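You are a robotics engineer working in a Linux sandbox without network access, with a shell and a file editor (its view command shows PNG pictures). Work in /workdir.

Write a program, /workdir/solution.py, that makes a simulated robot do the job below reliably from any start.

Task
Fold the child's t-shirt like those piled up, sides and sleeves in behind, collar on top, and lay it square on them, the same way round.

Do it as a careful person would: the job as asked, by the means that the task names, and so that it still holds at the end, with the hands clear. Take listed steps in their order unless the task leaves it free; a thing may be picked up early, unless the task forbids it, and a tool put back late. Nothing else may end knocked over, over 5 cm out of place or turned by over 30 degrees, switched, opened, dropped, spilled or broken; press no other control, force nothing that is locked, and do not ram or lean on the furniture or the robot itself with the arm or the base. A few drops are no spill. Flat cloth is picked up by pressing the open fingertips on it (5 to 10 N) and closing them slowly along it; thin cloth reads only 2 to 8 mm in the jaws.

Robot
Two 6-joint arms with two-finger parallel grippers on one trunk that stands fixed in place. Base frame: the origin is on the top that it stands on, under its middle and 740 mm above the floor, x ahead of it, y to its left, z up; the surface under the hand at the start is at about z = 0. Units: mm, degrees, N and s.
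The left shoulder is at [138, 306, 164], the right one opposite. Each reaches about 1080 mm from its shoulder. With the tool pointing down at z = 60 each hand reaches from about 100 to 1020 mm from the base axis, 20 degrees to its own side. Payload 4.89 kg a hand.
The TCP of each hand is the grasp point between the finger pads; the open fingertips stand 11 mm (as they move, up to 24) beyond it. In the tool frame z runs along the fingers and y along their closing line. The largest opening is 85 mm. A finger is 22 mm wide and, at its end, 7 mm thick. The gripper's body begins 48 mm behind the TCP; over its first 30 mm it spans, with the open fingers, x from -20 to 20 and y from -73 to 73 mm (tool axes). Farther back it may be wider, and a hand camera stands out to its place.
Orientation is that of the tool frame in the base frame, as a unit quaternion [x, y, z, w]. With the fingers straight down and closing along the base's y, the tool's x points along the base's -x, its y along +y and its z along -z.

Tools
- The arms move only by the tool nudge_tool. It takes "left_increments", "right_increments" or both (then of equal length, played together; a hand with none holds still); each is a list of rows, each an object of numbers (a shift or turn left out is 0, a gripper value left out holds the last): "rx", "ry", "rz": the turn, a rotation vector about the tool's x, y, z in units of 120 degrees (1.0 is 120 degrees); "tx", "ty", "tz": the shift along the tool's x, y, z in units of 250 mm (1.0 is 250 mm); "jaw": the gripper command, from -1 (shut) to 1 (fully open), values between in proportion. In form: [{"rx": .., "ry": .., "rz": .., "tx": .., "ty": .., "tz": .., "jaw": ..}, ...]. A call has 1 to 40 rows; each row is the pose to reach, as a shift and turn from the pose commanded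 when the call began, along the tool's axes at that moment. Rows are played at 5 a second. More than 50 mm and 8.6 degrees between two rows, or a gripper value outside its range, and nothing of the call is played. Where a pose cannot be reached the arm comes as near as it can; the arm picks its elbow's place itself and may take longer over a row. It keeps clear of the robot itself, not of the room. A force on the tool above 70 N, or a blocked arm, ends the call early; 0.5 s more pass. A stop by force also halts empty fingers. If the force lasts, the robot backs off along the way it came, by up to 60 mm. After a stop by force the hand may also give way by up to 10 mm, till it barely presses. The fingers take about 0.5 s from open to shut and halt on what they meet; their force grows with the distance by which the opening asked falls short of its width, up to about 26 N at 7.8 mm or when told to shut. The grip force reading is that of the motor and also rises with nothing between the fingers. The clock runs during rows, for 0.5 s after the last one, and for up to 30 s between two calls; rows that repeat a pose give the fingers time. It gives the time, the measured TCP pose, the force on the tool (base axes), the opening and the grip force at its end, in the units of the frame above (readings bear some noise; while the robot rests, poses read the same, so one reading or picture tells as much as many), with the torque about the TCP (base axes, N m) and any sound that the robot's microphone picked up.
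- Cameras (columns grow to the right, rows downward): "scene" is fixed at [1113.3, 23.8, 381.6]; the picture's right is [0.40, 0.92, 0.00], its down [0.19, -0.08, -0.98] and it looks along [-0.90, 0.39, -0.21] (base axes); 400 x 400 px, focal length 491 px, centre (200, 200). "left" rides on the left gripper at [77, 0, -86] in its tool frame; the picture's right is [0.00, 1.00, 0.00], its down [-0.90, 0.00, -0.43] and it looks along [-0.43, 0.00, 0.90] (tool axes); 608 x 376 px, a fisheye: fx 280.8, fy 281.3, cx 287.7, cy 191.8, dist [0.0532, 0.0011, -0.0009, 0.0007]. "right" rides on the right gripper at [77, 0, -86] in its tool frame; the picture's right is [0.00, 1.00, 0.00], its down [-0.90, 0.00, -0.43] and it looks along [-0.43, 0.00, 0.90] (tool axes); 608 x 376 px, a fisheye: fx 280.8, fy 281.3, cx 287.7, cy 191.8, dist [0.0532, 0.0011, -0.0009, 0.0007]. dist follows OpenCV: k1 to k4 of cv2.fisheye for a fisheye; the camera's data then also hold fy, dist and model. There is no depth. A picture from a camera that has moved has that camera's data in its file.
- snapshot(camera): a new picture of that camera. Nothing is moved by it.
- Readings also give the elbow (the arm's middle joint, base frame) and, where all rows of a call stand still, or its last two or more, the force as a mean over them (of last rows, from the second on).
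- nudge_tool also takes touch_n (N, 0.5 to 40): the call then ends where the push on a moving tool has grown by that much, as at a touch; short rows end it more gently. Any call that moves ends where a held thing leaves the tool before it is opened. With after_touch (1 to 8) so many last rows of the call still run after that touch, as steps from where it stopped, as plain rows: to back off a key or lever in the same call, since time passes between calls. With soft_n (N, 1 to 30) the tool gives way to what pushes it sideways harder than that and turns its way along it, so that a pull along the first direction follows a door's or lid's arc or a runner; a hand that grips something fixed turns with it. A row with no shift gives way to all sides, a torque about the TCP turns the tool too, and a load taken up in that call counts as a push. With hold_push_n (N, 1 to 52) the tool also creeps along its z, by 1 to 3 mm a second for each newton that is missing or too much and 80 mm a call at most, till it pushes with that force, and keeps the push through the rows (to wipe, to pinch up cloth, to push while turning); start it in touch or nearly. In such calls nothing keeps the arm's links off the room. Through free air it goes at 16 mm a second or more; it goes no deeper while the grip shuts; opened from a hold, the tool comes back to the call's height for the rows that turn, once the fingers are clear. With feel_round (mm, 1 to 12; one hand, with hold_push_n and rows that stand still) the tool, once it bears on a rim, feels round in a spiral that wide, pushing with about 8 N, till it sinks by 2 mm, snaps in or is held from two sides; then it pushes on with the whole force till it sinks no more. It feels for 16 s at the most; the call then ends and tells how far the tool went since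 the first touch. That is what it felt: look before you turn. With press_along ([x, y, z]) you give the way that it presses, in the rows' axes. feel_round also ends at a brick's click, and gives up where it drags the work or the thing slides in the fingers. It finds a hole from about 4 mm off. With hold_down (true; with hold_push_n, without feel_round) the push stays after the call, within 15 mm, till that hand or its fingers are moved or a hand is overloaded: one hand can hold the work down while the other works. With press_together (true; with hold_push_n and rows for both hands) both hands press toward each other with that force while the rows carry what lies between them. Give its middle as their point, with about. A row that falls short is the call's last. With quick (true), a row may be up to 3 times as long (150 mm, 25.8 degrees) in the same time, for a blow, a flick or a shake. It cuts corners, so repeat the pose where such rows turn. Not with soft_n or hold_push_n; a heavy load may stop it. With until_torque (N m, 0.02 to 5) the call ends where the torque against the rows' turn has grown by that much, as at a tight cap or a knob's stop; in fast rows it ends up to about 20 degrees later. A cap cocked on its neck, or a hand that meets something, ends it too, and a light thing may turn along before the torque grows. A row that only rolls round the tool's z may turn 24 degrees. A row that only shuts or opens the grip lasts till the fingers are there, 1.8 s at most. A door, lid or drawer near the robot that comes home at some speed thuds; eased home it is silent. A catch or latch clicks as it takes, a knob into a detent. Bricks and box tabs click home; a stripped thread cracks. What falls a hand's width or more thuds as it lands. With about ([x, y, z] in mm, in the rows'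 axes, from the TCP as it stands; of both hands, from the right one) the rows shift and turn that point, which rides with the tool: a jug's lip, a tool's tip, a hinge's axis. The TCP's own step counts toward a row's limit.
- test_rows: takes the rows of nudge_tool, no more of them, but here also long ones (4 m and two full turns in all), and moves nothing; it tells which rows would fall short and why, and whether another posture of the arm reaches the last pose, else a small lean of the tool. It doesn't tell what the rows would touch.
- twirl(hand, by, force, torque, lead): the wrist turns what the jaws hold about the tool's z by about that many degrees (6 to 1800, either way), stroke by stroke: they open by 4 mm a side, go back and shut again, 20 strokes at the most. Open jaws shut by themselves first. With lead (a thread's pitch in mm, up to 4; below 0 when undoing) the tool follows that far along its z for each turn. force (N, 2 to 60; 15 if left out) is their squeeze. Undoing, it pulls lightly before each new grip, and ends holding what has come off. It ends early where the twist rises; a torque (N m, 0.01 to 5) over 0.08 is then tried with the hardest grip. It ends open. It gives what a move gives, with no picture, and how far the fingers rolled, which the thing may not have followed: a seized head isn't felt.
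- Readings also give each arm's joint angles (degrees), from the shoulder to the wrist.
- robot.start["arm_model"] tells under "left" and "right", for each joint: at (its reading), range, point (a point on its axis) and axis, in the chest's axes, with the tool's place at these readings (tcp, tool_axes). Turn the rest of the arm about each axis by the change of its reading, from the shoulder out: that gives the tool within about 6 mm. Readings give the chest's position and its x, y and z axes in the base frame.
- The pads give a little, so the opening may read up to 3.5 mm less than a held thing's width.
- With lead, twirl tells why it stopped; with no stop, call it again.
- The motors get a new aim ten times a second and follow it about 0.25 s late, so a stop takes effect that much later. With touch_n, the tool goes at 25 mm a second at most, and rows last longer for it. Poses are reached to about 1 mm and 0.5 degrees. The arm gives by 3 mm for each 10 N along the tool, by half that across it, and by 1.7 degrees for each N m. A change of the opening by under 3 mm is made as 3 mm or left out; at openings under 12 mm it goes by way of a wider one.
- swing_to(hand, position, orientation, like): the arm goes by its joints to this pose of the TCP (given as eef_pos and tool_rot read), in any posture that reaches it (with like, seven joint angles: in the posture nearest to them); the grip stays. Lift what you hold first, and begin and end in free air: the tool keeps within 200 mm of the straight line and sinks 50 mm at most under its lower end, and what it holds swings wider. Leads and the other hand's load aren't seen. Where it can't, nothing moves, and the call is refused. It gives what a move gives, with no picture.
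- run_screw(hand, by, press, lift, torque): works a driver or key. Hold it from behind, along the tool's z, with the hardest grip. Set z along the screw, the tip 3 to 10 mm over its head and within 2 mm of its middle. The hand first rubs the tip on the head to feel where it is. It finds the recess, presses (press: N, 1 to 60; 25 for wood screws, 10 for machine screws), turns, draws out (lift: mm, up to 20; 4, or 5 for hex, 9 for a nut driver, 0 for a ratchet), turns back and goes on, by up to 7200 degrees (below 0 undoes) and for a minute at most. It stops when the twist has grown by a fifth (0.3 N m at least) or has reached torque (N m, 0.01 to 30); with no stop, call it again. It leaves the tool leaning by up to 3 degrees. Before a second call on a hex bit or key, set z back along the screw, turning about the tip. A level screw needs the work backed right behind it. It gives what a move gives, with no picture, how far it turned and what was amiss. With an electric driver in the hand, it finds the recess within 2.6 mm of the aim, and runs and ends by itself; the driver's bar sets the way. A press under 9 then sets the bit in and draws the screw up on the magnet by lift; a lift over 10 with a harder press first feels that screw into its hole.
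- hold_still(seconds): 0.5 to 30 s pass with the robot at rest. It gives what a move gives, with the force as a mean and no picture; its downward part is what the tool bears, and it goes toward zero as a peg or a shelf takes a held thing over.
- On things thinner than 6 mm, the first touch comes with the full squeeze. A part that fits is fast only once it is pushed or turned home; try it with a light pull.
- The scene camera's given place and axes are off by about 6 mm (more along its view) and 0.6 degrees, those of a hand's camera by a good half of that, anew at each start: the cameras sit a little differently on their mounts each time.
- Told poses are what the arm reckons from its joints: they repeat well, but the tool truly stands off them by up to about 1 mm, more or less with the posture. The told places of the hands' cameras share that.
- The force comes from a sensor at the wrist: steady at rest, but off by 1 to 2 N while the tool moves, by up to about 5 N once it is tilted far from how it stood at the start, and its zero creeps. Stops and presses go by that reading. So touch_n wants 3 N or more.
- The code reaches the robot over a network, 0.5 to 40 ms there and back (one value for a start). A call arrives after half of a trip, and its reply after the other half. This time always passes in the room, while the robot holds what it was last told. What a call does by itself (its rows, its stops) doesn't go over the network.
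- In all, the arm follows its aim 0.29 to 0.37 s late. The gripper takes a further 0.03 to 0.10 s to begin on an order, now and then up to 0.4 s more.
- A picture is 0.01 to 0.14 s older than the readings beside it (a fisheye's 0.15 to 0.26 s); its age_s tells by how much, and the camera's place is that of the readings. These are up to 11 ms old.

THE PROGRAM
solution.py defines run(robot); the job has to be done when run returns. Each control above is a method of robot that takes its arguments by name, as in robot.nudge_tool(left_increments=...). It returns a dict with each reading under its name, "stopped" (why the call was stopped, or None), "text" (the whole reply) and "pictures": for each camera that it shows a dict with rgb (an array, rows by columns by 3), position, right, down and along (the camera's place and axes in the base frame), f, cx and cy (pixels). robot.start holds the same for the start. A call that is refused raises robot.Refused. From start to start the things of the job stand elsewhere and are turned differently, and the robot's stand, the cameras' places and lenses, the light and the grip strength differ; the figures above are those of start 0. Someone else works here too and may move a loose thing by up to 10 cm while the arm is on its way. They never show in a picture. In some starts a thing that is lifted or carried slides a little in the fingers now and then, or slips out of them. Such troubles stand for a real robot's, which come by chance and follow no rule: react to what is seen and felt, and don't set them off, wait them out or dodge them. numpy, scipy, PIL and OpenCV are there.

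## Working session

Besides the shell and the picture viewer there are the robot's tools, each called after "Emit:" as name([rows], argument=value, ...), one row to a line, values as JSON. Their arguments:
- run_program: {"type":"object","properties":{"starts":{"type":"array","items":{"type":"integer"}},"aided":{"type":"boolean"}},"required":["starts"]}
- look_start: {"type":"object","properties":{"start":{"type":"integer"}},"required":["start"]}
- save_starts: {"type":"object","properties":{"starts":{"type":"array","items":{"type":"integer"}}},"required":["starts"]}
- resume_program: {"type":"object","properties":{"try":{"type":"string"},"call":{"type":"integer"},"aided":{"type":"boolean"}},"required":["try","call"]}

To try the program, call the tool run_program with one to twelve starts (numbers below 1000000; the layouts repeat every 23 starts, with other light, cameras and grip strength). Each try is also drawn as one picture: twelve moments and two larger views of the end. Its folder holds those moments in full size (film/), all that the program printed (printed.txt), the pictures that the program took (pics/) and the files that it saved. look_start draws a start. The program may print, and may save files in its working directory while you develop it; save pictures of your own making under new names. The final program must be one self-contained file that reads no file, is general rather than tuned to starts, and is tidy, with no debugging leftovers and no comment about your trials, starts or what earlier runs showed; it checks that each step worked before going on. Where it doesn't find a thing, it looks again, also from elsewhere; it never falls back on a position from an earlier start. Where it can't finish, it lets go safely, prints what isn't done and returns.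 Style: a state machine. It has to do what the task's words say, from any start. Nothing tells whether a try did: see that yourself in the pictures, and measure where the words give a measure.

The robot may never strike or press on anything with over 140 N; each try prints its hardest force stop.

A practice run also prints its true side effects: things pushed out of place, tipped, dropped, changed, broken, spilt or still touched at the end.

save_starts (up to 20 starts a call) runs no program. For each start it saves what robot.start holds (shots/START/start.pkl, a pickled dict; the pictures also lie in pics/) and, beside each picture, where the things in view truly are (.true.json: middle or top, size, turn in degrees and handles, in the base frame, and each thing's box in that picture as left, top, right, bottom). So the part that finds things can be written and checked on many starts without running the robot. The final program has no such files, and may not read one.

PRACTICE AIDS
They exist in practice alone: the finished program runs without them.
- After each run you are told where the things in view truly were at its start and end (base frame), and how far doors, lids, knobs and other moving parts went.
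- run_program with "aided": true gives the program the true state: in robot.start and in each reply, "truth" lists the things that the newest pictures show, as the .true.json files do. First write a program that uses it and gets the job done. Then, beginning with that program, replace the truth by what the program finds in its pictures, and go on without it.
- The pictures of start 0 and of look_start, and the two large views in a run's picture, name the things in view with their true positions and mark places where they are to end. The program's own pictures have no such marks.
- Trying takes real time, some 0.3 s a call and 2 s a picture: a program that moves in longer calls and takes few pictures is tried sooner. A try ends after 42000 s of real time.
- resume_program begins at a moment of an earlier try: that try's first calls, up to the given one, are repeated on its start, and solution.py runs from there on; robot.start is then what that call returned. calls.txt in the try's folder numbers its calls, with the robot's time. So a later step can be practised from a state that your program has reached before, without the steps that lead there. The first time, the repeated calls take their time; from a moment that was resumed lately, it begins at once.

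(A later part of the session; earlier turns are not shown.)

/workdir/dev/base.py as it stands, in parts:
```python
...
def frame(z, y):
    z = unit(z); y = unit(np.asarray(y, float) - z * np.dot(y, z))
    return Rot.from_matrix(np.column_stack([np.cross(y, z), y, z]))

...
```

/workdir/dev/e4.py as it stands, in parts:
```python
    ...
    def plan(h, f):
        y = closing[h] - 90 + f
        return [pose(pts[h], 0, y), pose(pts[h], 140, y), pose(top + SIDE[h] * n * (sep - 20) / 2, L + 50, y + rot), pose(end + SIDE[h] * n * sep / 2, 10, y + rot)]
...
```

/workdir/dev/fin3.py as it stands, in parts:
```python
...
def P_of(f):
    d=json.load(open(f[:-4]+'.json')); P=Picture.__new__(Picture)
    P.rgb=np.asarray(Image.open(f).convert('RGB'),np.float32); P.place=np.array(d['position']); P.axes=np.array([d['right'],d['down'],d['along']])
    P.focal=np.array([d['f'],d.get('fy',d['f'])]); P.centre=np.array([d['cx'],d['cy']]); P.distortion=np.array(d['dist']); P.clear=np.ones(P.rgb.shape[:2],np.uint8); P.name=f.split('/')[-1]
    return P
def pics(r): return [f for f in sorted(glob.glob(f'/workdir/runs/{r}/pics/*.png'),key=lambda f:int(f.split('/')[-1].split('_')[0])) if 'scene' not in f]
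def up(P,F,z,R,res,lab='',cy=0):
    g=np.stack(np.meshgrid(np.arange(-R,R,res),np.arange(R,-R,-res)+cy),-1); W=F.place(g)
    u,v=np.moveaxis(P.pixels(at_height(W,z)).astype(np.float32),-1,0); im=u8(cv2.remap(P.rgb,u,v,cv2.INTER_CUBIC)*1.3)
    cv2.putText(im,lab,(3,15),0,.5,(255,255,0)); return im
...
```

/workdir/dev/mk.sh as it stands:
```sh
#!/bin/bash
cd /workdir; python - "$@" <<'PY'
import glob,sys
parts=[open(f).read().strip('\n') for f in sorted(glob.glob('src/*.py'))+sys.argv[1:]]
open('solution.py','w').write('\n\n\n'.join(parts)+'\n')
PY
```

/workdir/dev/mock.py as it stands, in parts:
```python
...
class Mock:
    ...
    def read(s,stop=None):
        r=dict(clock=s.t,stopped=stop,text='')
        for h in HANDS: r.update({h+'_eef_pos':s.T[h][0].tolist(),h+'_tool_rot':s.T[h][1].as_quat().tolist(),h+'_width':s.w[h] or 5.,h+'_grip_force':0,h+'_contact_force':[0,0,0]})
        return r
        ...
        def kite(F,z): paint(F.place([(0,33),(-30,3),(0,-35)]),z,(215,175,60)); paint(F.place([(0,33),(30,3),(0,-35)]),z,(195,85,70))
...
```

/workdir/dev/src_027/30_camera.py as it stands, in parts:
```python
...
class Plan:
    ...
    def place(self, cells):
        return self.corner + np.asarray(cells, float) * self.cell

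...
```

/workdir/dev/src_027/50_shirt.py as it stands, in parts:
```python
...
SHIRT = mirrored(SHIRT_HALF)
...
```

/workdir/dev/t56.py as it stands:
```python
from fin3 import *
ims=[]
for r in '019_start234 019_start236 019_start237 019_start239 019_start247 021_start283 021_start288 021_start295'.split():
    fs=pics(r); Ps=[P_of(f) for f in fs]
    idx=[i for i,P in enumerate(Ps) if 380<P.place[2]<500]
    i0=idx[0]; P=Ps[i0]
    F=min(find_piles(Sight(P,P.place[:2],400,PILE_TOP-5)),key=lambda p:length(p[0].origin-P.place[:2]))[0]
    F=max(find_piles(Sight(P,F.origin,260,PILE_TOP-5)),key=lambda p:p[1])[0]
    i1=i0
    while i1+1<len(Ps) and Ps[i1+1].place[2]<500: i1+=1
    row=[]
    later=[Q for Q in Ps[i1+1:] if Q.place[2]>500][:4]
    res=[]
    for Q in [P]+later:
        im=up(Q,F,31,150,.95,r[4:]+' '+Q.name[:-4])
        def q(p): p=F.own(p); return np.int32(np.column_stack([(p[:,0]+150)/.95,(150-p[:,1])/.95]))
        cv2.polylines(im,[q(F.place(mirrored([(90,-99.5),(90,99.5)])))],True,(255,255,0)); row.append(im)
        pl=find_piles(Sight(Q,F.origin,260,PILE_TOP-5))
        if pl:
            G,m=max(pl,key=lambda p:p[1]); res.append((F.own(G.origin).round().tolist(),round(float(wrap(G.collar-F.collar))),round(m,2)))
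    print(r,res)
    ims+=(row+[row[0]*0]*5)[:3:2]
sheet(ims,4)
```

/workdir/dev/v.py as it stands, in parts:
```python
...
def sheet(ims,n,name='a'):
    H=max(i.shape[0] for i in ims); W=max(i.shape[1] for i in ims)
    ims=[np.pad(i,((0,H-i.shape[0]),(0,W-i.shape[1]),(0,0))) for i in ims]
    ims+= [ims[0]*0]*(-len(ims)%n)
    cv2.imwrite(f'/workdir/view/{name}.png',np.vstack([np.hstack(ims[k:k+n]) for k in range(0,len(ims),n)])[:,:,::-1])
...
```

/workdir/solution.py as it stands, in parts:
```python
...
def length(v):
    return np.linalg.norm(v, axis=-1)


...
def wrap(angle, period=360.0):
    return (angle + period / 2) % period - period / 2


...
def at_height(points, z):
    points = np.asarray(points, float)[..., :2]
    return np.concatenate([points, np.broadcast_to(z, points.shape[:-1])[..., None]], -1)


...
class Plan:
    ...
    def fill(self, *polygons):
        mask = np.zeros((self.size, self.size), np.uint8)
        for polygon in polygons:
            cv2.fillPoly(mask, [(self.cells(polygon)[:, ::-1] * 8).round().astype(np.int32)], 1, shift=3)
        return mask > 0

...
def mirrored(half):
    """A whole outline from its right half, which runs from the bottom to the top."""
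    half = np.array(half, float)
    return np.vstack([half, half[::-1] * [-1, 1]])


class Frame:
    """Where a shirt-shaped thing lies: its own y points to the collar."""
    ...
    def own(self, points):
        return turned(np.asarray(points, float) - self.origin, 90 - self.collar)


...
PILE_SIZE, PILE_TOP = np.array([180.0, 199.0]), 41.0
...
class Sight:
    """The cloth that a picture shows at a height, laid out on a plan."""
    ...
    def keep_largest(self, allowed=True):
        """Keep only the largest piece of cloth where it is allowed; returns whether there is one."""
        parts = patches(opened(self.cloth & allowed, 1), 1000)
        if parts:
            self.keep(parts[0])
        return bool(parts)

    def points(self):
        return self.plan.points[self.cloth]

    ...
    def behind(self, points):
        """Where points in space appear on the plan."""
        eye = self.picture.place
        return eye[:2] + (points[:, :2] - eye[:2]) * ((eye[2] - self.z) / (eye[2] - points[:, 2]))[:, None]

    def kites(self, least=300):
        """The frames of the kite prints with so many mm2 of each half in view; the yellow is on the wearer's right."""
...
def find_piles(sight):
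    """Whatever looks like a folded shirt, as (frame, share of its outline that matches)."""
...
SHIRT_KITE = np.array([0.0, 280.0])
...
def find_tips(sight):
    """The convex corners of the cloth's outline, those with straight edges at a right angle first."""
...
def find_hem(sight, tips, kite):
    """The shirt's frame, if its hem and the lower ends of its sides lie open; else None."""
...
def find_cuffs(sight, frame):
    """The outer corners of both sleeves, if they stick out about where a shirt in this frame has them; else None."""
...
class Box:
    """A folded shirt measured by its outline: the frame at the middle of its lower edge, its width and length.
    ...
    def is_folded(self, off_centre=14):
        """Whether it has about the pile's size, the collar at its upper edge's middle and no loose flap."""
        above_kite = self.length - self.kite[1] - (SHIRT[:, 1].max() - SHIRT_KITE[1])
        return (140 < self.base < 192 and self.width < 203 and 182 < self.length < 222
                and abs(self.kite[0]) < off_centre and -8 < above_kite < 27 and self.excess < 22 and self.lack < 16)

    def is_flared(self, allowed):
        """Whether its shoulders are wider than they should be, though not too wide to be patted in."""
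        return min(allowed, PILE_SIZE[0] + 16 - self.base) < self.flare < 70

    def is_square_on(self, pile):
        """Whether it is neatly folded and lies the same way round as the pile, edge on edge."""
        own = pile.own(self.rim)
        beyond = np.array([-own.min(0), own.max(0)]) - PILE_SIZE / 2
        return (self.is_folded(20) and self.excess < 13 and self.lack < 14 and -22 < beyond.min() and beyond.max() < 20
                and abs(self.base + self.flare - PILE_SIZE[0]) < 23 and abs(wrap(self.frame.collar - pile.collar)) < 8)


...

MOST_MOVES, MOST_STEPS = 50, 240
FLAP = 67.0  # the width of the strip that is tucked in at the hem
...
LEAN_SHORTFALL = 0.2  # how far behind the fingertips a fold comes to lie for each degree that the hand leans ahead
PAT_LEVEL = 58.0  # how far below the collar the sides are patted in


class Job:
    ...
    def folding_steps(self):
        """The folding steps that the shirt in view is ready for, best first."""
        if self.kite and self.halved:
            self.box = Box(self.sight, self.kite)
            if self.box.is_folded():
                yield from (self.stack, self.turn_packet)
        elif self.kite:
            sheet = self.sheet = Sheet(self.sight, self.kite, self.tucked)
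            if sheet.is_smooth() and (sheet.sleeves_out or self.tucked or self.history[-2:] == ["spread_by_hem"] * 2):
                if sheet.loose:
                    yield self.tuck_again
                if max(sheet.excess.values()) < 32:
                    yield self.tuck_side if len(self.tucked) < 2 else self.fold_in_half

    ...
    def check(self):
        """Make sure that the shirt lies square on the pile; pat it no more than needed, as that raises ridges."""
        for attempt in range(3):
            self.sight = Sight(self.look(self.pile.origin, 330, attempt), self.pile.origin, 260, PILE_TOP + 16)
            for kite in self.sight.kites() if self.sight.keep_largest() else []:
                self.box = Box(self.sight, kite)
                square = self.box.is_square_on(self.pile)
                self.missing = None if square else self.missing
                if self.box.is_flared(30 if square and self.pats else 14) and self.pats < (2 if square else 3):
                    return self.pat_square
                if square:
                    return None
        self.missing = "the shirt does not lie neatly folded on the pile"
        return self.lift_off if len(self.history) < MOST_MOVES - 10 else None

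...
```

```bash
cd /workdir/dev; python - <<'EOF'
s=open('t56.py').read()
s=s.replace("idx=[i for i,P in enumerate(Ps) if 380<P.place[2]<500]","idx=[i for i,P in enumerate(Ps) if 380<P.place[2]<500 and i>8]")
open('t56.py','w').write(s)
EOF
OMP_NUM_THREADS=1 timeout 560 python t56.py
```

```text
019_start234 [([0.0, 0.0], 0, np.float64(1.0))]
019_start236 [([0.0, 0.0], 0, np.float64(1.0)), ([-19.0, 4.0], 2, np.float64(0.71)), ([-24.0, 10.0], 2, np.float64(0.75)), ([-28.0, 6.0], 2, np.float64(0.73)), ([-25.0, 8.0], 3, np.float64(0.83))]
019_start237 [([-0.0, -0.0], 0, np.float64(1.0))]
019_start239 [([-0.0, -0.0], 0, np.float64(1.0)), ([11.0, -6.0], 1, np.float64(0.65)), ([8.0, -2.0], 0, np.float64(0.66))]
019_start247 [([-0.0, -0.0], 0, np.float64(1.0)), ([2.0, -3.0], 0, np.float64(0.72)), ([14.0, -0.0], 0, np.float64(0.61)), ([0.0, 3.0], 0, np.float64(0.73)), ([-0.0, -0.0], 1, np.float64(0.76))]
021_start283 [([0.0, -0.0], 0, np.float64(1.0)), ([3.0, -11.0], 1, np.float64(0.46))]
021_start288 [([0.0, 0.0], 0, np.float64(1.0)), ([-4.0, 4.0], 0, np.float64(0.73)), ([-7.0, 17.0], 0, np.float64(0.86)), ([-5.0, 4.0], -1, np.float64(0.74)), ([-6.0, 5.0], -1, np.float64(0.76))]
021_start295 [([0.0, 0.0], 0, np.float64(1.0)), ([-3.0, 6.0], 0, np.float64(0.83)), ([14.0, -3.0], -4, np.float64(0.65)), ([15.0, -4.0], -4, np.float64(0.64)), ([8.0, 2.0], -4, np.float64(0.7))]
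```

View /workdir/view/a.png

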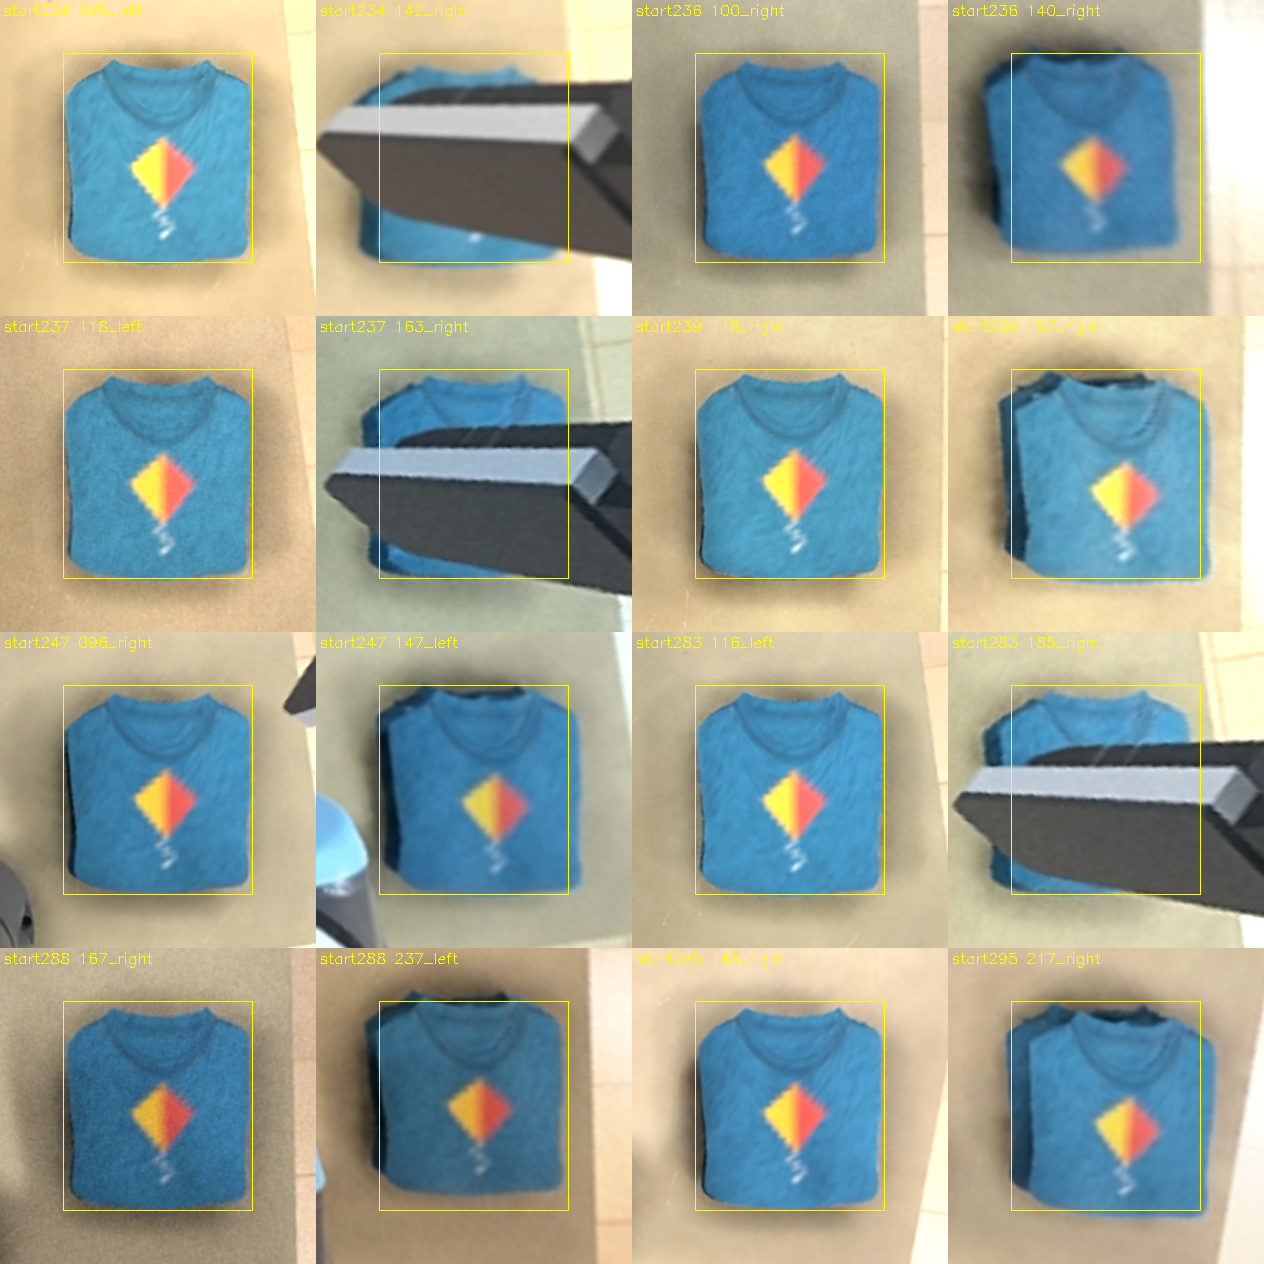

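```bash
cd /workdir; grep -ln "def is_flared" src/*; python - <<'EOF'
import glob
def sub(old,new):
    hits=[f for f in glob.glob('src/*.py') if old in open(f).read()]
    assert len(hits)==1,(old,hits)
    s=open(hits[0]).read(); assert s.count(old)==1
    open(hits[0],'w').write(s.replace(old,new))
sub('MOST_MOVES, MOST_STEPS = 50, 240','MOST_MOVES, MOST_STEPS = 60, 280')
sub('PAT_LEVEL = 58.0  # how far below the collar the sides are patted in\n',
    'PAT_LEVEL = 58.0  # how far below the collar the sides are patted in\n'
    'MOST_FLARE = 32.0  # shoulders that have spread farther than this cannot be patted in without a ridge\n'
    'LENIENCE = 0.6  # how much more of that is borne for each move made, before the shirt is folded anew\n')
sub('            if self.box.is_folded():\n                yield from',
    '            if self.box.is_folded() and self.box.flare < MOST_FLARE + LENIENCE * len(self.history):\n                yield from')
sub('if self.box.is_flared(30 if square and self.pats else 14) and self.pats < (2 if square else 3):',
    'if self.box.is_flared() and self.pats < (1 if square else 2):')
sub('def is_flared(self, allowed):','def is_flared(self):')
sub('return min(allowed, PILE_SIZE[0] + 16 - self.base) < self.flare < 70','return min(14, PILE_SIZE[0] + 16 - self.base) < self.flare < 70')
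EOF
dev/mk.sh; diff dev/solution_027.py solution.py; python -m pyflakes solution.py 2>&1 | head; awk 'length>120' solution.py | wc -l
cd dev; cat > t57.py <<'EOF'
from fin3 import *
for r in '030_start511 030_start517 030_start523 030_start528 028_start467 028_start461 028_start474 030_start507 027_start447 030_start518 030_start519'.split():
    seq=[]; fs=pics(r); before=[]
    for i,f in enumerate(fs[::-1]):
        P=P_of(f)
        if P.place[2]>500: before.append(P); break
        if P.place[2]>380: seq.append(P)
    P=seq[-1]
    F=min(find_piles(Sight(P,P.place[:2],400,PILE_TOP-5)),key=lambda p:length(p[0].origin-P.place[:2]))[0]
    P=before[0]; S=Sight(P,P.place[:2],420,14.)
    box=F.place(mirrored([PILE_SIZE/[2,-2]+[6,-4],PILE_SIZE/2+[6,2]])); c=S.behind(np.vstack([at_height(box,0.),at_height(box,PILE_TOP)]))
    S.keep_largest(~S.plan.fill(cv2.convexHull(c.astype(np.float32))[:,0])); K=S.kites()[0]; B=Box(S,K)
    tips=find_tips(S); hem=find_hem(S,tips,K); cuffs=find_cuffs(S,hem or Frame(K.place(-SHIRT_KITE),K.collar))
    print(r,'tips',[B.frame.own(t.place).round().tolist() for t in tips],'hem',bool(hem),'cuffs',cuffs and [B.frame.own(t.place).round().tolist() for t in cuffs],
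          'taken for a pile:',[round(float(m),2) for f,m in find_piles(Sight(P,B.frame.place((0,100)),260,PILE_TOP-5)) if length(f.origin-B.frame.place((0,100)))<60], 'apart %.0f'%length(F.origin-B.frame.place((0,100))))
EOF
OMP_NUM_THREADS=1 python t57.py
```

```text
src/50_shirt.py
769c769
<     def is_flared(self, allowed):
---
>     def is_flared(self):
771c771
<         return min(allowed, PILE_SIZE[0] + 16 - self.base) < self.flare < 70
---
>         return min(14, PILE_SIZE[0] + 16 - self.base) < self.flare < 70
1242c1242
< MOST_MOVES, MOST_STEPS = 50, 240
---
> MOST_MOVES, MOST_STEPS = 60, 280
1246a1247,1248
> MOST_FLARE = 32.0  # shoulders that have spread farther than this cannot be patted in without a ridge
> LENIENCE = 0.6  # how much more of that is borne for each move made, before the shirt is folded anew
1374c1376
<             if self.box.is_folded():
---
>             if self.box.is_folded() and self.box.flare < MOST_FLARE + LENIENCE * len(self.history):
1631c1633
<                 if self.box.is_flared(30 if square and self.pats else 14) and self.pats < (2 if square else 3):
---
>                 if self.box.is_flared() and self.pats < (1 if square else 2):
python3.13: No module named pyflakes
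0
030_start511 tips [[-74.0, 4.0], [97.0, 183.0], [66.0, 5.0], [-91.0, 178.0], [40.0, 209.0], [-55.0, 202.0]] hem False cuffs None taken for a pile: [0.69] apart 482
030_start517 tips [[99.0, 184.0], [85.0, 10.0], [-69.0, 13.0], [48.0, 205.0]] hem False cuffs None taken for a pile: [0.72] apart 268
030_start523 tips [[72.0, 4.0], [-70.0, 3.0], [-90.0, 191.0], [91.0, 187.0], [-47.0, 207.0], [48.0, 206.0]] hem False cuffs None taken for a pile: [0.63] apart 495
030_start528 tips [[-73.0, 6.0], [71.0, 5.0], [-98.0, 176.0], [91.0, 183.0], [-47.0, 204.0], [47.0, 203.0]] hem False cuffs None taken for a pile: [0.83] apart 505
028_start467 tips [[-65.0, 2.0], [73.0, 10.0], [-78.0, 199.0], [81.0, 194.0], [44.0, 214.0], [-95.0, 125.0], [-48.0, 216.0]] hem False cuffs None taken for a pile: [0.78] apart 450
028_start461 tips [[-75.0, 0.0], [63.0, 5.0], [-91.0, 184.0], [84.0, 192.0], [40.0, 211.0], [-53.0, 207.0]] hem False cuffs None taken for a pile: [0.69] apart 423
028_start474 tips [[-81.0, 3.0], [64.0, 5.0], [-94.0, 187.0], [87.0, 192.0], [-41.0, 212.0], [54.0, 208.0]] hem False cuffs None taken for a pile: [0.68] apart 434
030_start507 tips [[-68.0, 4.0], [68.0, 6.0], [85.0, 182.0], [39.0, 206.0], [-83.0, 184.0], [-101.0, 124.0]] hem False cuffs None taken for a pile: [0.75] apart 421
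027_start447 tips [[-76.0, 4.0], [103.0, 167.0], [67.0, 3.0], [-85.0, 184.0], [47.0, 205.0]] hem False cuffs None taken for a pile: [0.73] apart 432
030_start518 tips [[-93.0, 186.0], [-65.0, 1.0], [78.0, 11.0], [-42.0, 215.0], [86.0, 200.0], [51.0, 215.0]] hem False cuffs None taken for a pile: [0.74] apart 467
030_start519 tips [[-68.0, 7.0], [54.0, -5.0], [86.0, 177.0], [-89.0, 184.0], [37.0, 202.0], [-53.0, 203.0]] hem False cuffs None taken for a pile: [0.76] apart 277
```

Emit:
run_program(starts=[529,530,531,532,533,534,535,536,537,538,539,540])

```text
start 529: the program ran to its end; ended at 245 s after 134 calls; force stops 0; side effects: none; picture: runs/031_start529/film.png
truly, at the start (base frame, mm): small t-shirt middle [474.0, 533.0, 32.0], its own corners (two of the hem, then the upper outer ends) [[561.0, 481.0, 6.0], [511.0, 555.0, 2.0], [479.0, 635.0, 3.0], [428.0, 444.0, 1.0]], the middle of its top edge [380.0, 583.0, 9.0], 23% lying open; folded t-shirt middle [708.0, 291.0, 30.0], turned 42.0 degrees; folded t-shirt middle [709.0, 288.0, 10.0], turned 40.0 degrees
truly, at the end (base frame, mm): small t-shirt middle [711.0, 293.0, 54.0], its own corners (two of the hem, then the upper outer ends) [[596.0, 325.0, 54.0], [667.0, 382.0, 52.0], [653.0, 321.0, 50.0], [734.0, 337.0, 56.0]], the middle of its top edge [650.0, 355.0, 50.0], 27% lying open
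done: the shirt lies folded on the pile

start 530: the program ran to its end; ended at 204 s after 111 calls; force stops 0; side effects: none; picture: runs/031_start530/film.png
truly, at the start (base frame, mm): small t-shirt middle [481.0, 508.0, 32.0], its own corners (two of the hem, then the upper outer ends) [[581.0, 496.0, 6.0], [505.0, 543.0, 2.0], [443.0, 602.0, 3.0], [476.0, 407.0, 1.0]], the middle of its top edge [375.0, 514.0, 9.0], 23% lying open; folded t-shirt middle [671.0, 322.0, 30.0], turned 57.0 degrees
truly, at the end (base frame, mm): small t-shirt middle [678.0, 325.0, 55.0], its own corners (two of the hem, then the upper outer ends) [[612.0, 341.0, 50.0], [638.0, 376.0, 49.0], [622.0, 313.0, 61.0], [657.0, 368.0, 67.0]], the middle of its top edge [601.0, 380.0, 42.0], 27% lying open
done: the shirt lies folded on the pile

start 531: the program ran to its end; ended at 208 s after 111 calls; force stops 0; side effects: none; picture: runs/031_start531/film.png
truly, at the start (base frame, mm): small t-shirt middle [529.0, 561.0, 32.0], its own corners (two of the hem, then the upper outer ends) [[616.0, 509.0, 6.0], [566.0, 583.0, 2.0], [534.0, 663.0, 3.0], [483.0, 472.0, 1.0]], the middle of its top edge [436.0, 611.0, 9.0], 23% lying open; folded t-shirt middle [688.0, 343.0, 30.0], turned 53.0 degrees; folded t-shirt middle [687.0, 338.0, 10.0], turned 52.0 degrees
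truly, at the end (base frame, mm): small t-shirt middle [693.0, 349.0, 55.0], its own corners (two of the hem, then the upper outer ends) [[616.0, 361.0, 45.0], [660.0, 420.0, 52.0], [654.0, 378.0, 47.0], [674.0, 387.0, 68.0]], the middle of its top edge [616.0, 416.0, 42.0], 29% lying open
done: the shirt lies folded on the pile

start 532: the program ran to its end; ended at 204 s after 111 calls; force stops 0; side effects: none; picture: runs/031_start532/film.png
truly, at the start (base frame, mm): small t-shirt middle [488.0, 551.0, 32.0], its own corners (two of the hem, then the upper outer ends) [[570.0, 492.0, 6.0], [526.0, 570.0, 2.0], [502.0, 652.0, 3.0], [434.0, 466.0, 1.0]], the middle of its top edge [399.0, 609.0, 9.0], 23% lying open; folded t-shirt middle [706.0, 291.0, 30.0], turned 53.0 degrees; folded t-shirt middle [705.0, 286.0, 10.0], turned 52.0 degrees
truly, at the end (base frame, mm): small t-shirt middle [714.0, 290.0, 55.0], its own corners (two of the hem, then the upper outer ends) [[636.0, 305.0, 46.0], [677.0, 363.0, 49.0], [694.0, 334.0, 64.0], [697.0, 333.0, 74.0]], the middle of its top edge [642.0, 357.0, 42.0], 28% lying open
done: the shirt lies folded on the pile

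start 533: the program ran to its end; ended at 204 s after 111 calls; force stops 0; side effects: none; picture: runs/031_start533/film.png
truly, at the start (base frame, mm): small t-shirt middle [485.0, 547.0, 32.0], its own corners (two of the hem, then the upper outer ends) [[577.0, 504.0, 6.0], [519.0, 572.0, 2.0], [479.0, 648.0, 3.0], [448.0, 453.0, 1.0]], the middle of its top edge [386.0, 586.0, 9.0], 23% lying open
truly, at the end (base frame, mm): small t-shirt middle [733.0, 297.0, 53.0], its own corners (two of the hem, then the upper outer ends) [[664.0, 332.0, 49.0], [705.0, 368.0, 54.0], [690.0, 322.0, 46.0], [716.0, 367.0, 61.0]], the middle of its top edge [683.0, 387.0, 43.0], 29% lying open
done: the shirt lies folded on the pile

start 534: the program ran to its end; ended at 413 s after 209 calls; force stops 0; side effects: none; picture: runs/031_start534/film.png
truly, at the start (base frame, mm): small t-shirt middle [522.0, -255.0, 32.0], its own corners (two of the hem, then the upper outer ends) [[447.0, -323.0, 6.0], [532.0, -296.0, 2.0], [618.0, -290.0, 3.0], [450.0, -184.0, 1.0]], the middle of its top edge [597.0, -180.0, 9.0], 23% lying open; folded t-shirt middle [330.0, -500.0, 30.0], turned -48.0 degrees; folded t-shirt middle [326.0, -500.0, 10.0], turned -49.0 degrees
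truly, at the end (base frame, mm): small t-shirt middle [320.0, -503.0, 53.0], its own corners (two of the hem, then the upper outer ends) [[347.0, -404.0, 50.0], [409.0, -480.0, 55.0], [342.0, -459.0, 51.0], [382.0, -496.0, 62.0]], the middle of its top edge [398.0, -444.0, 42.0], 28% lying open; folded t-shirt middle [330.0, -500.0, 30.0], turned -48.0 degrees; folded t-shirt middle [326.0, -500.0, 10.0], turned -49.0 degrees
done: the shirt lies folded on the pile

start 535: the program ran to its end; ended at 243 s after 114 calls; force stops 0; side effects: none; picture: runs/031_start535/film.png
truly, at the start (base frame, mm): small t-shirt middle [623.0, -423.0, 32.0], its own corners (two of the hem, then the upper outer ends) [[554.0, -498.0, 6.0], [636.0, -464.0, 2.0], [721.0, -449.0, 3.0], [544.0, -360.0, 1.0]], the middle of its top edge [690.0, -342.0, 9.0], 23% lying open; folded t-shirt middle [397.0, -633.0, 30.0], turned -46.0 degrees; folded t-shirt middle [393.0, -634.0, 10.0], turned -48.0 degrees
truly, at the end (base frame, mm): small t-shirt middle [396.0, -641.0, 54.0], its own corners (two of the hem, then the upper outer ends) [[421.0, -557.0, 45.0], [485.0, -643.0, 62.0], [437.0, -606.0, 51.0], [445.0, -639.0, 65.0]], the middle of its top edge [465.0, -568.0, 42.0], 27% lying open; folded t-shirt middle [397.0, -633.0, 30.0], turned -46.0 degrees; folded t-shirt middle [393.0, -634.0, 10.0], turned -48.0 degrees
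done: the shirt lies folded on the pile

start 536: the program ran to its end; ended at 209 s after 111 calls; force stops 0; side effects: none; picture: runs/031_start536/film.png
truly, at the start (base frame, mm): small t-shirt middle [477.0, 497.0, 32.0], its own corners (two of the hem, then the upper outer ends) [[574.0, 467.0, 6.0], [507.0, 527.0, 2.0], [457.0, 596.0, 3.0], [454.0, 399.0, 1.0]], the middle of its top edge [374.0, 522.0, 9.0], 23% lying open
truly, at the end (base frame, mm): small t-shirt middle [706.0, 311.0, 56.0], its own corners (two of the hem, then the upper outer ends) [[637.0, 345.0, 45.0], [698.0, 364.0, 46.0], [664.0, 336.0, 52.0], [703.0, 353.0, 65.0]], the middle of its top edge [642.0, 395.0, 42.0], 29% lying open
done: the shirt lies folded on the pile

start 537: the program ran to its end; ended at 404 s after 204 calls; force stops 0; side effects: none; picture: runs/031_start537/film.png
truly, at the start (base frame, mm): small t-shirt middle [497.0, 547.0, 32.0], its own corners (two of the hem, then the upper outer ends) [[591.0, 509.0, 6.0], [531.0, 574.0, 2.0], [487.0, 648.0, 3.0], [466.0, 451.0, 1.0]], the middle of its top edge [397.0, 581.0, 9.0], 23% lying open; folded t-shirt middle [663.0, 336.0, 30.0], turned 47.0 degrees; folded t-shirt middle [663.0, 332.0, 10.0], turned 46.0 degrees
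truly, at the end (base frame, mm): small t-shirt middle [673.0, 335.0, 53.0], its own corners (two of the hem, then the upper outer ends) [[605.0, 357.0, 58.0], [657.0, 447.0, 49.0], [623.0, 359.0, 46.0], [672.0, 386.0, 59.0]], the middle of its top edge [594.0, 396.0, 43.0], 27% lying open
done: the shirt lies folded on the pile

start 538: the program ran to its end; ended at 232 s after 113 calls; force stops 0; side effects: none; picture: runs/031_start538/film.png
truly, at the start (base frame, mm): small t-shirt middle [602.0, -412.0, 32.0], its own corners (two of the hem, then the upper outer ends) [[556.0, -503.0, 6.0], [626.0, -448.0, 2.0], [703.0, -410.0, 3.0], [509.0, -373.0, 1.0]], the middle of its top edge [644.0, -315.0, 9.0], 23% lying open; folded t-shirt middle [404.0, -604.0, 30.0], turned -44.0 degrees; folded t-shirt middle [401.0, -604.0, 10.0], turned -46.0 degrees
truly, at the end (base frame, mm): small t-shirt middle [405.0, -613.0, 54.0], its own corners (two of the hem, then the upper outer ends) [[432.0, -506.0, 50.0], [490.0, -561.0, 49.0], [441.0, -570.0, 50.0], [438.0, -612.0, 58.0]], the middle of its top edge [468.0, -548.0, 49.0], 27% lying open; folded t-shirt middle [404.0, -604.0, 30.0], turned -44.0 degrees; folded t-shirt middle [401.0, -604.0, 10.0], turned -46.0 degrees
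done: the shirt lies folded on the pile

start 539: the program ran to its end; ended at 204 s after 111 calls; force stops 0; side effects: none; picture: runs/031_start539/film.png
truly, at the start (base frame, mm): small t-shirt middle [468.0, 515.0, 32.0], its own corners (two of the hem, then the upper outer ends) [[541.0, 444.0, 6.0], [509.0, 527.0, 2.0], [497.0, 613.0, 3.0], [403.0, 439.0, 1.0]], the middle of its top edge [389.0, 585.0, 9.0], 23% lying open
truly, at the end (base frame, mm): small t-shirt middle [712.0, 281.0, 53.0], its own corners (two of the hem, then the upper outer ends) [[654.0, 296.0, 50.0], [694.0, 350.0, 50.0], [671.0, 306.0, 46.0], [669.0, 335.0, 49.0]], the middle of its top edge [622.0, 344.0, 39.0], 32% lying open
done: the shirt lies folded on the pile

start 540: the program ran to its end; ended at 405 s after 161 calls; force stops 0; side effects: none; picture: runs/031_start540/film.png
truly, at the start (base frame, mm): small t-shirt middle [189.0, 210.0, 32.0], its own corners (two of the hem, then the upper outer ends) [[270.0, 149.0, 6.0], [228.0, 228.0, 2.0], [205.0, 311.0, 3.0], [134.0, 126.0, 1.0]], the middle of its top edge [102.0, 270.0, 9.0], 23% lying open; folded t-shirt middle [385.0, 43.0, 30.0], turned 26.0 degrees; folded t-shirt middle [388.0, 38.0, 10.0], turned 25.0 degrees
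truly, at the end (base frame, mm): small t-shirt middle [402.0, 30.0, 53.0], its own corners (two of the hem, then the upper outer ends) [[317.0, 89.0, 53.0], [387.0, 122.0, 55.0], [380.0, 59.0, 53.0], [398.0, 89.0, 64.0]], the middle of its top edge [383.0, 120.0, 56.0], 27% lying open
done: the shirt lies folded on the pile
```

```bash
cd /workdir; md5sum solution.py runs/031_start540/solution.py; cp solution.py dev/solution_031.py; rm -rf dev/src_031; cp -r src dev/src_031; cd dev; cat > fin4.py <<'EOF'
from fin3 import *
ims=[]
for s in sys.argv[2:]:
    r=f'{sys.argv[1]}_start{s}'; seq=[]
    for f in pics(r)[::-1]:
        P=P_of(f)
        if P.place[2]>500: break
        if P.place[2]>380: seq.append(P)
    seq=seq[::-1]; P=seq[0]
    F=min(find_piles(Sight(P,P.place[:2],400,PILE_TOP-5)),key=lambda p:length(p[0].origin-P.place[:2]))[0]
    F=max(find_piles(Sight(P,F.origin,260,PILE_TOP-5)),key=lambda p:p[1])[0]
    R=140; res=.7; P=seq[-1]; im=up(P,F,57,R,res,s)
    def q(p): return (int((p[0]+R)/res),int((R-p[1])/res))
    cv2.rectangle(im,q((-90,99.5)),q((90,-99.5)),(255,255,0),1); ims.append(im); hist=[]
    for P in seq[1:]:
        S=Sight(P,F.origin,260,57); S.keep_largest(); Q=F.own(S.points()); B=Box(S,S.kites()[0]); hist.append('fl%.0f%s'%(B.flare,'' if B.is_square_on(F) else '*'))
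    print(s,'pile',F.origin.round(),round(F.collar-90),' '.join(hist),'| beyond (l,b,r,t)',np.r_[-Q.min(0)-PILE_SIZE/2,Q.max(0)-PILE_SIZE/2].round().astype(int).tolist(),'size',np.ptp(Q,axis=0).round()+2,'base %.0f kite %.0f exc %.0f lack %.0f turn %.0f'%(B.base,B.kite[0],B.excess,B.lack,wrap(B.frame.collar-F.collar)))
sheet(ims,4)
EOF
OMP_NUM_THREADS=1 python fin4.py 031 529 530 531 532 533 534 535 536 537 538 539 540; cat ../runs/031_start*/printed.txt | sort | uniq -c
```

```text
87d8f8513beb0273cb4473fe72934cfd  solution.py
87d8f8513beb0273cb4473fe72934cfd  runs/031_start540/solution.py
529 pile [705. 298.] 41 fl30 fl20 | beyond (l,b,r,t) [-3, -4, 0, -3] size [179. 194.] base 159 kite -2 exc 5 lack 7 turn -3
530 pile [669. 328.] 56 fl18 fl16 | beyond (l,b,r,t) [-4, -1, -4, -2] size [174. 198.] base 157 kite 2 exc 4 lack 7 turn -1
531 pile [687. 345.] 53 fl24 fl17 | beyond (l,b,r,t) [-2, -3, 3, 11] size [182. 209.] base 166 kite 4 exc 4 lack 5 turn -1
532 pile [706. 289.] 53 fl27 fl21 | beyond (l,b,r,t) [-4, 5, 6, 4] size [184. 210.] base 162 kite 5 exc 6 lack 7 turn -2
533 pile [718. 306.] 39 fl38 fl24 | beyond (l,b,r,t) [-4, 13, 2, -1] size [180. 213.] base 157 kite 5 exc 6 lack 8 turn -3
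534 pile [ 328. -500.] -48 fl30 fl19 | beyond (l,b,r,t) [5, 3, -3, -3] size [184. 200.] base 165 kite 3 exc 4 lack 6 turn 1
535 pile [ 395. -634.] -46 fl31 fl21 | beyond (l,b,r,t) [1, -6, 0, 1] size [183. 196.] base 162 kite -8 exc 4 lack 7 turn -0
536 pile [699. 314.] 37 fl20 fl16 | beyond (l,b,r,t) [-1, -3, 3, 7] size [184. 205.] base 169 kite 4 exc 4 lack 5 turn -1
537 pile [663. 339.] 47 fl38 fl32 | beyond (l,b,r,t) [-2, 8, 8, -3] size [188. 206.] base 157 kite -5 exc 9 lack 9 turn 2
538 pile [ 405. -609.] -44 fl31 fl23 | beyond (l,b,r,t) [-2, -4, 4, -4] size [184. 194.] base 160 kite 5 exc 7 lack 8 turn -1
539 pile [714. 287.] 54 fl28 fl25 | beyond (l,b,r,t) [4, 8, 5, 6] size [191. 215.] base 166 kite -7 exc 7 lack 6 turn -1
540 pile [388.  44.] 26 fl50* fl36* fl33* fl31 | beyond (l,b,r,t) [-5, 15, 10, -17] size [188. 199.] base 159 kite 12 exc 8 lack 8 turn -3
     12 done: the shirt lies folded on the pile
```

View /workdir/view/a.png

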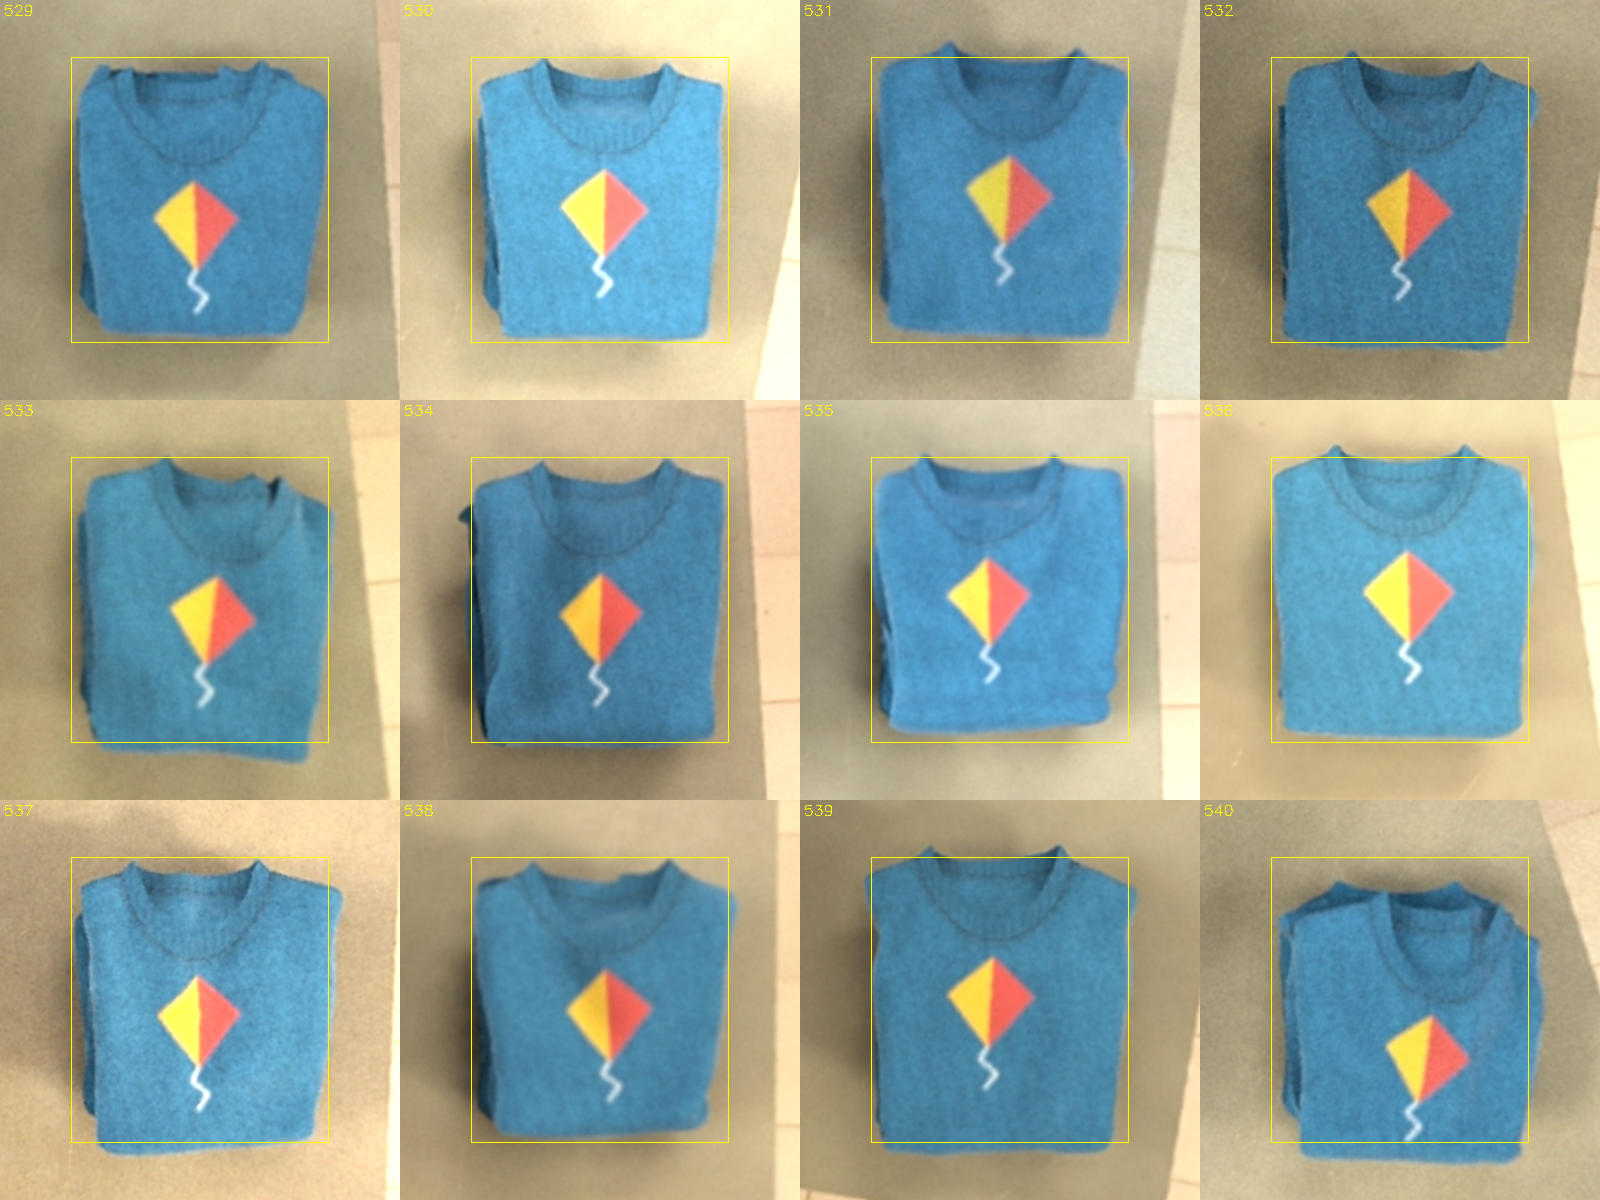

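View /workdir/runs/031_start540/film.png

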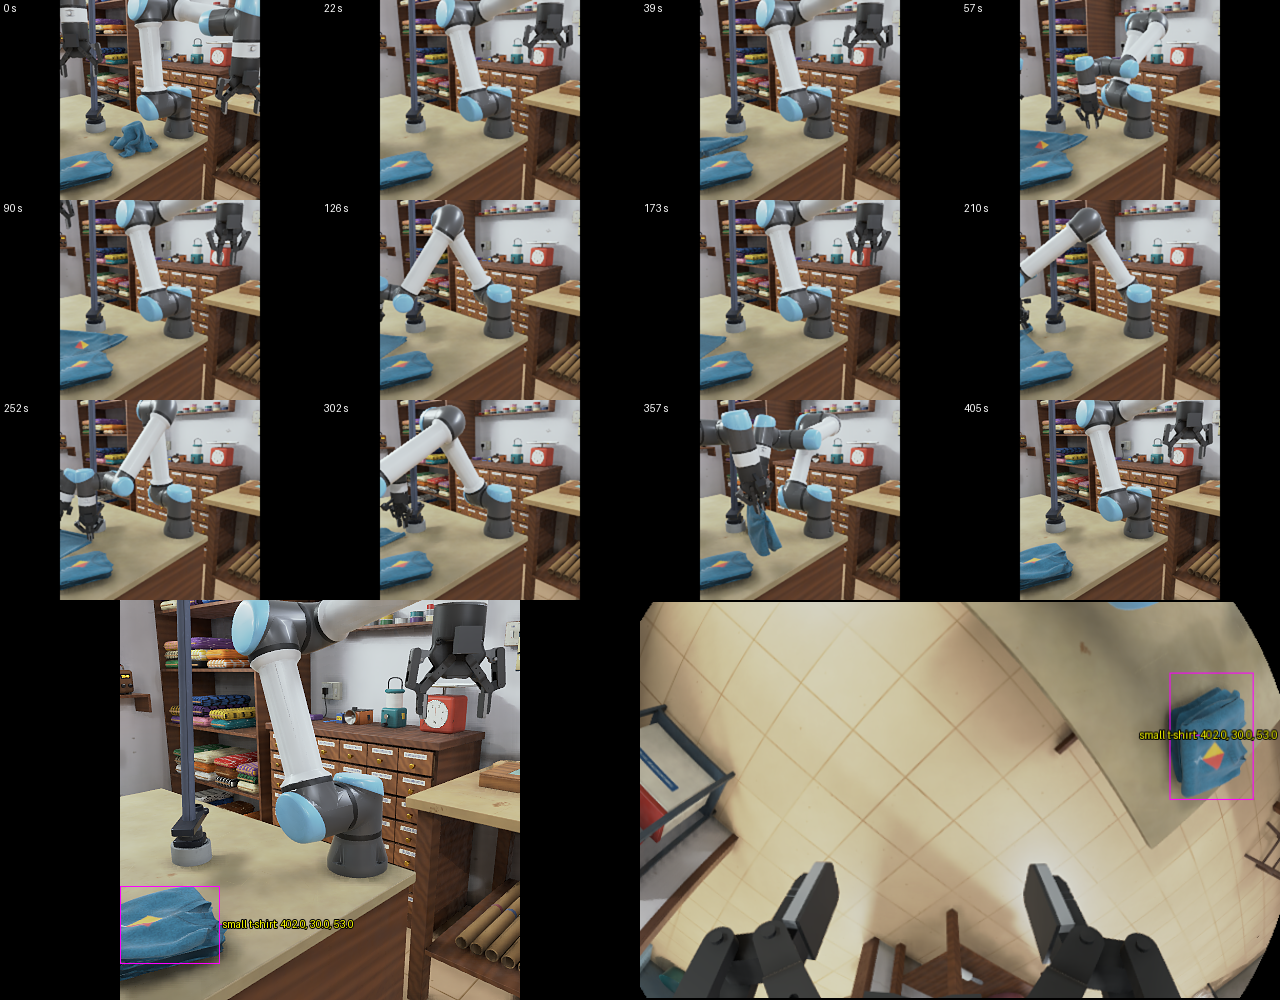

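```bash
cd /workdir/dev; OMP_NUM_THREADS=1 python t54.py 031_start540 031_start533 031_start535 031_start537; cat > t58.py <<'EOF'
from fin3 import *
r=sys.argv[1]; seq=[]
for f in pics(r)[::-1]:
    P=P_of(f)
    if P.place[2]>500: break
    if P.place[2]>380: seq.append(P)
seq=seq[::-1]; P=seq[0]
F=min(find_piles(Sight(P,P.place[:2],400,PILE_TOP-5)),key=lambda p:length(p[0].origin-P.place[:2]))[0]
F=max(find_piles(Sight(P,F.origin,260,PILE_TOP-5)),key=lambda p:p[1])[0]
for P in seq[1:]:
    S=Sight(P,F.origin,260,PILE_TOP+16); S.keep_largest(); K=S.kites()[0]; B=Box(S,K); own=F.own(B.rim)
    print(P.name,'cam',F.own(P.place[:2]).round(),'beyond',(np.array([-own.min(0),own.max(0)])-PILE_SIZE/2).round().ravel(),'kite in pile',F.own(K.origin).round(),'kite turn %.0f'%wrap(K.collar-F.collar),'kite in box',B.kite.round(),'above %.0f'%(B.length-B.kite[1]-(SHIRT[:,1].max()-SHIRT_KITE[1])),'len %.0f base %.0f flare %.0f exc %.0f lack %.0f'%(B.length,B.base,B.flare,B.excess,B.lack),B.is_square_on(F))
EOF
OMP_NUM_THREADS=1 python t58.py 031_start540; tail -45 ../runs/031_start540/calls.txt | tr '\n' ';'
```

```text
172_left.png cam [-65.  30.] beyond [-0. 13. 31. -9.] kite in pile [ 20. -34.] kite turn -9 kite in box [10. 76.] above 27 len 204 base 164 flare 50 exc 11 lack 11 False
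180_left.png cam [-65.  31.] beyond [-0. 13. 16. -9.] kite in pile [ 19. -35.] kite turn -8 kite in box [12. 76.] above 29 len 205 base 165 flare 36 exc 10 lack 8 False
187_left.png cam [-65.  31.] beyond [-2. 13. 14. -9.] kite in pile [ 19. -35.] kite turn -10 kite in box [12. 76.] above 28 len 204 base 163 flare 33 exc 8 lack 8 False
191_right.png cam [-62.  31.] beyond [ -5.  15.  10. -17.] kite in pile [ 19. -40.] kite turn -10 kite in box [12. 73.] above 25 len 199 base 159 flare 31 exc 8 lack 8 True
117 310.2 s test_rows;118 312.4 s test_rows;119 315.4 s test_rows;120 319.7 s nudge_tool;121 319.7 s snapshot;122 323.2 s nudge_tool;123 326.6 s nudge_tool;124 329.6 s nudge_tool;125 332.0 s nudge_tool;126 332.1 s test_rows;127 337.3 s nudge_tool;128 337.3 s snapshot;129 337.4 s test_rows;130 340.5 s nudge_tool;131 340.5 s snapshot;132 341.8 s test_rows;133 341.9 s test_rows;134 346.6 s nudge_tool;135 346.6 s snapshot;136 350.1 s nudge_tool;137 357.1 s nudge_tool;138 360.2 s nudge_tool;139 362.5 s nudge_tool;140 362.5 s test_rows;141 370.7 s nudge_tool;142 370.7 s snapshot;143 370.8 s test_rows;144 370.9 s test_rows;145 374.4 s nudge_tool;146 378.1 s nudge_tool;147 378.1 s test_rows;148 381.8 s nudge_tool;149 381.9 s snapshot;150 382.0 s test_rows;151 382.0 s test_rows;152 387.1 s nudge_tool;153 391.2 s nudge_tool;154 391.2 s test_rows;155 397.0 s nudge_tool;156 397.1 s snapshot;157 397.1 s test_rows;158 401.1 s nudge_tool;159 401.1 s snapshot;160 401.2 s test_rows;161 404.5 s nudge_tool;
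```

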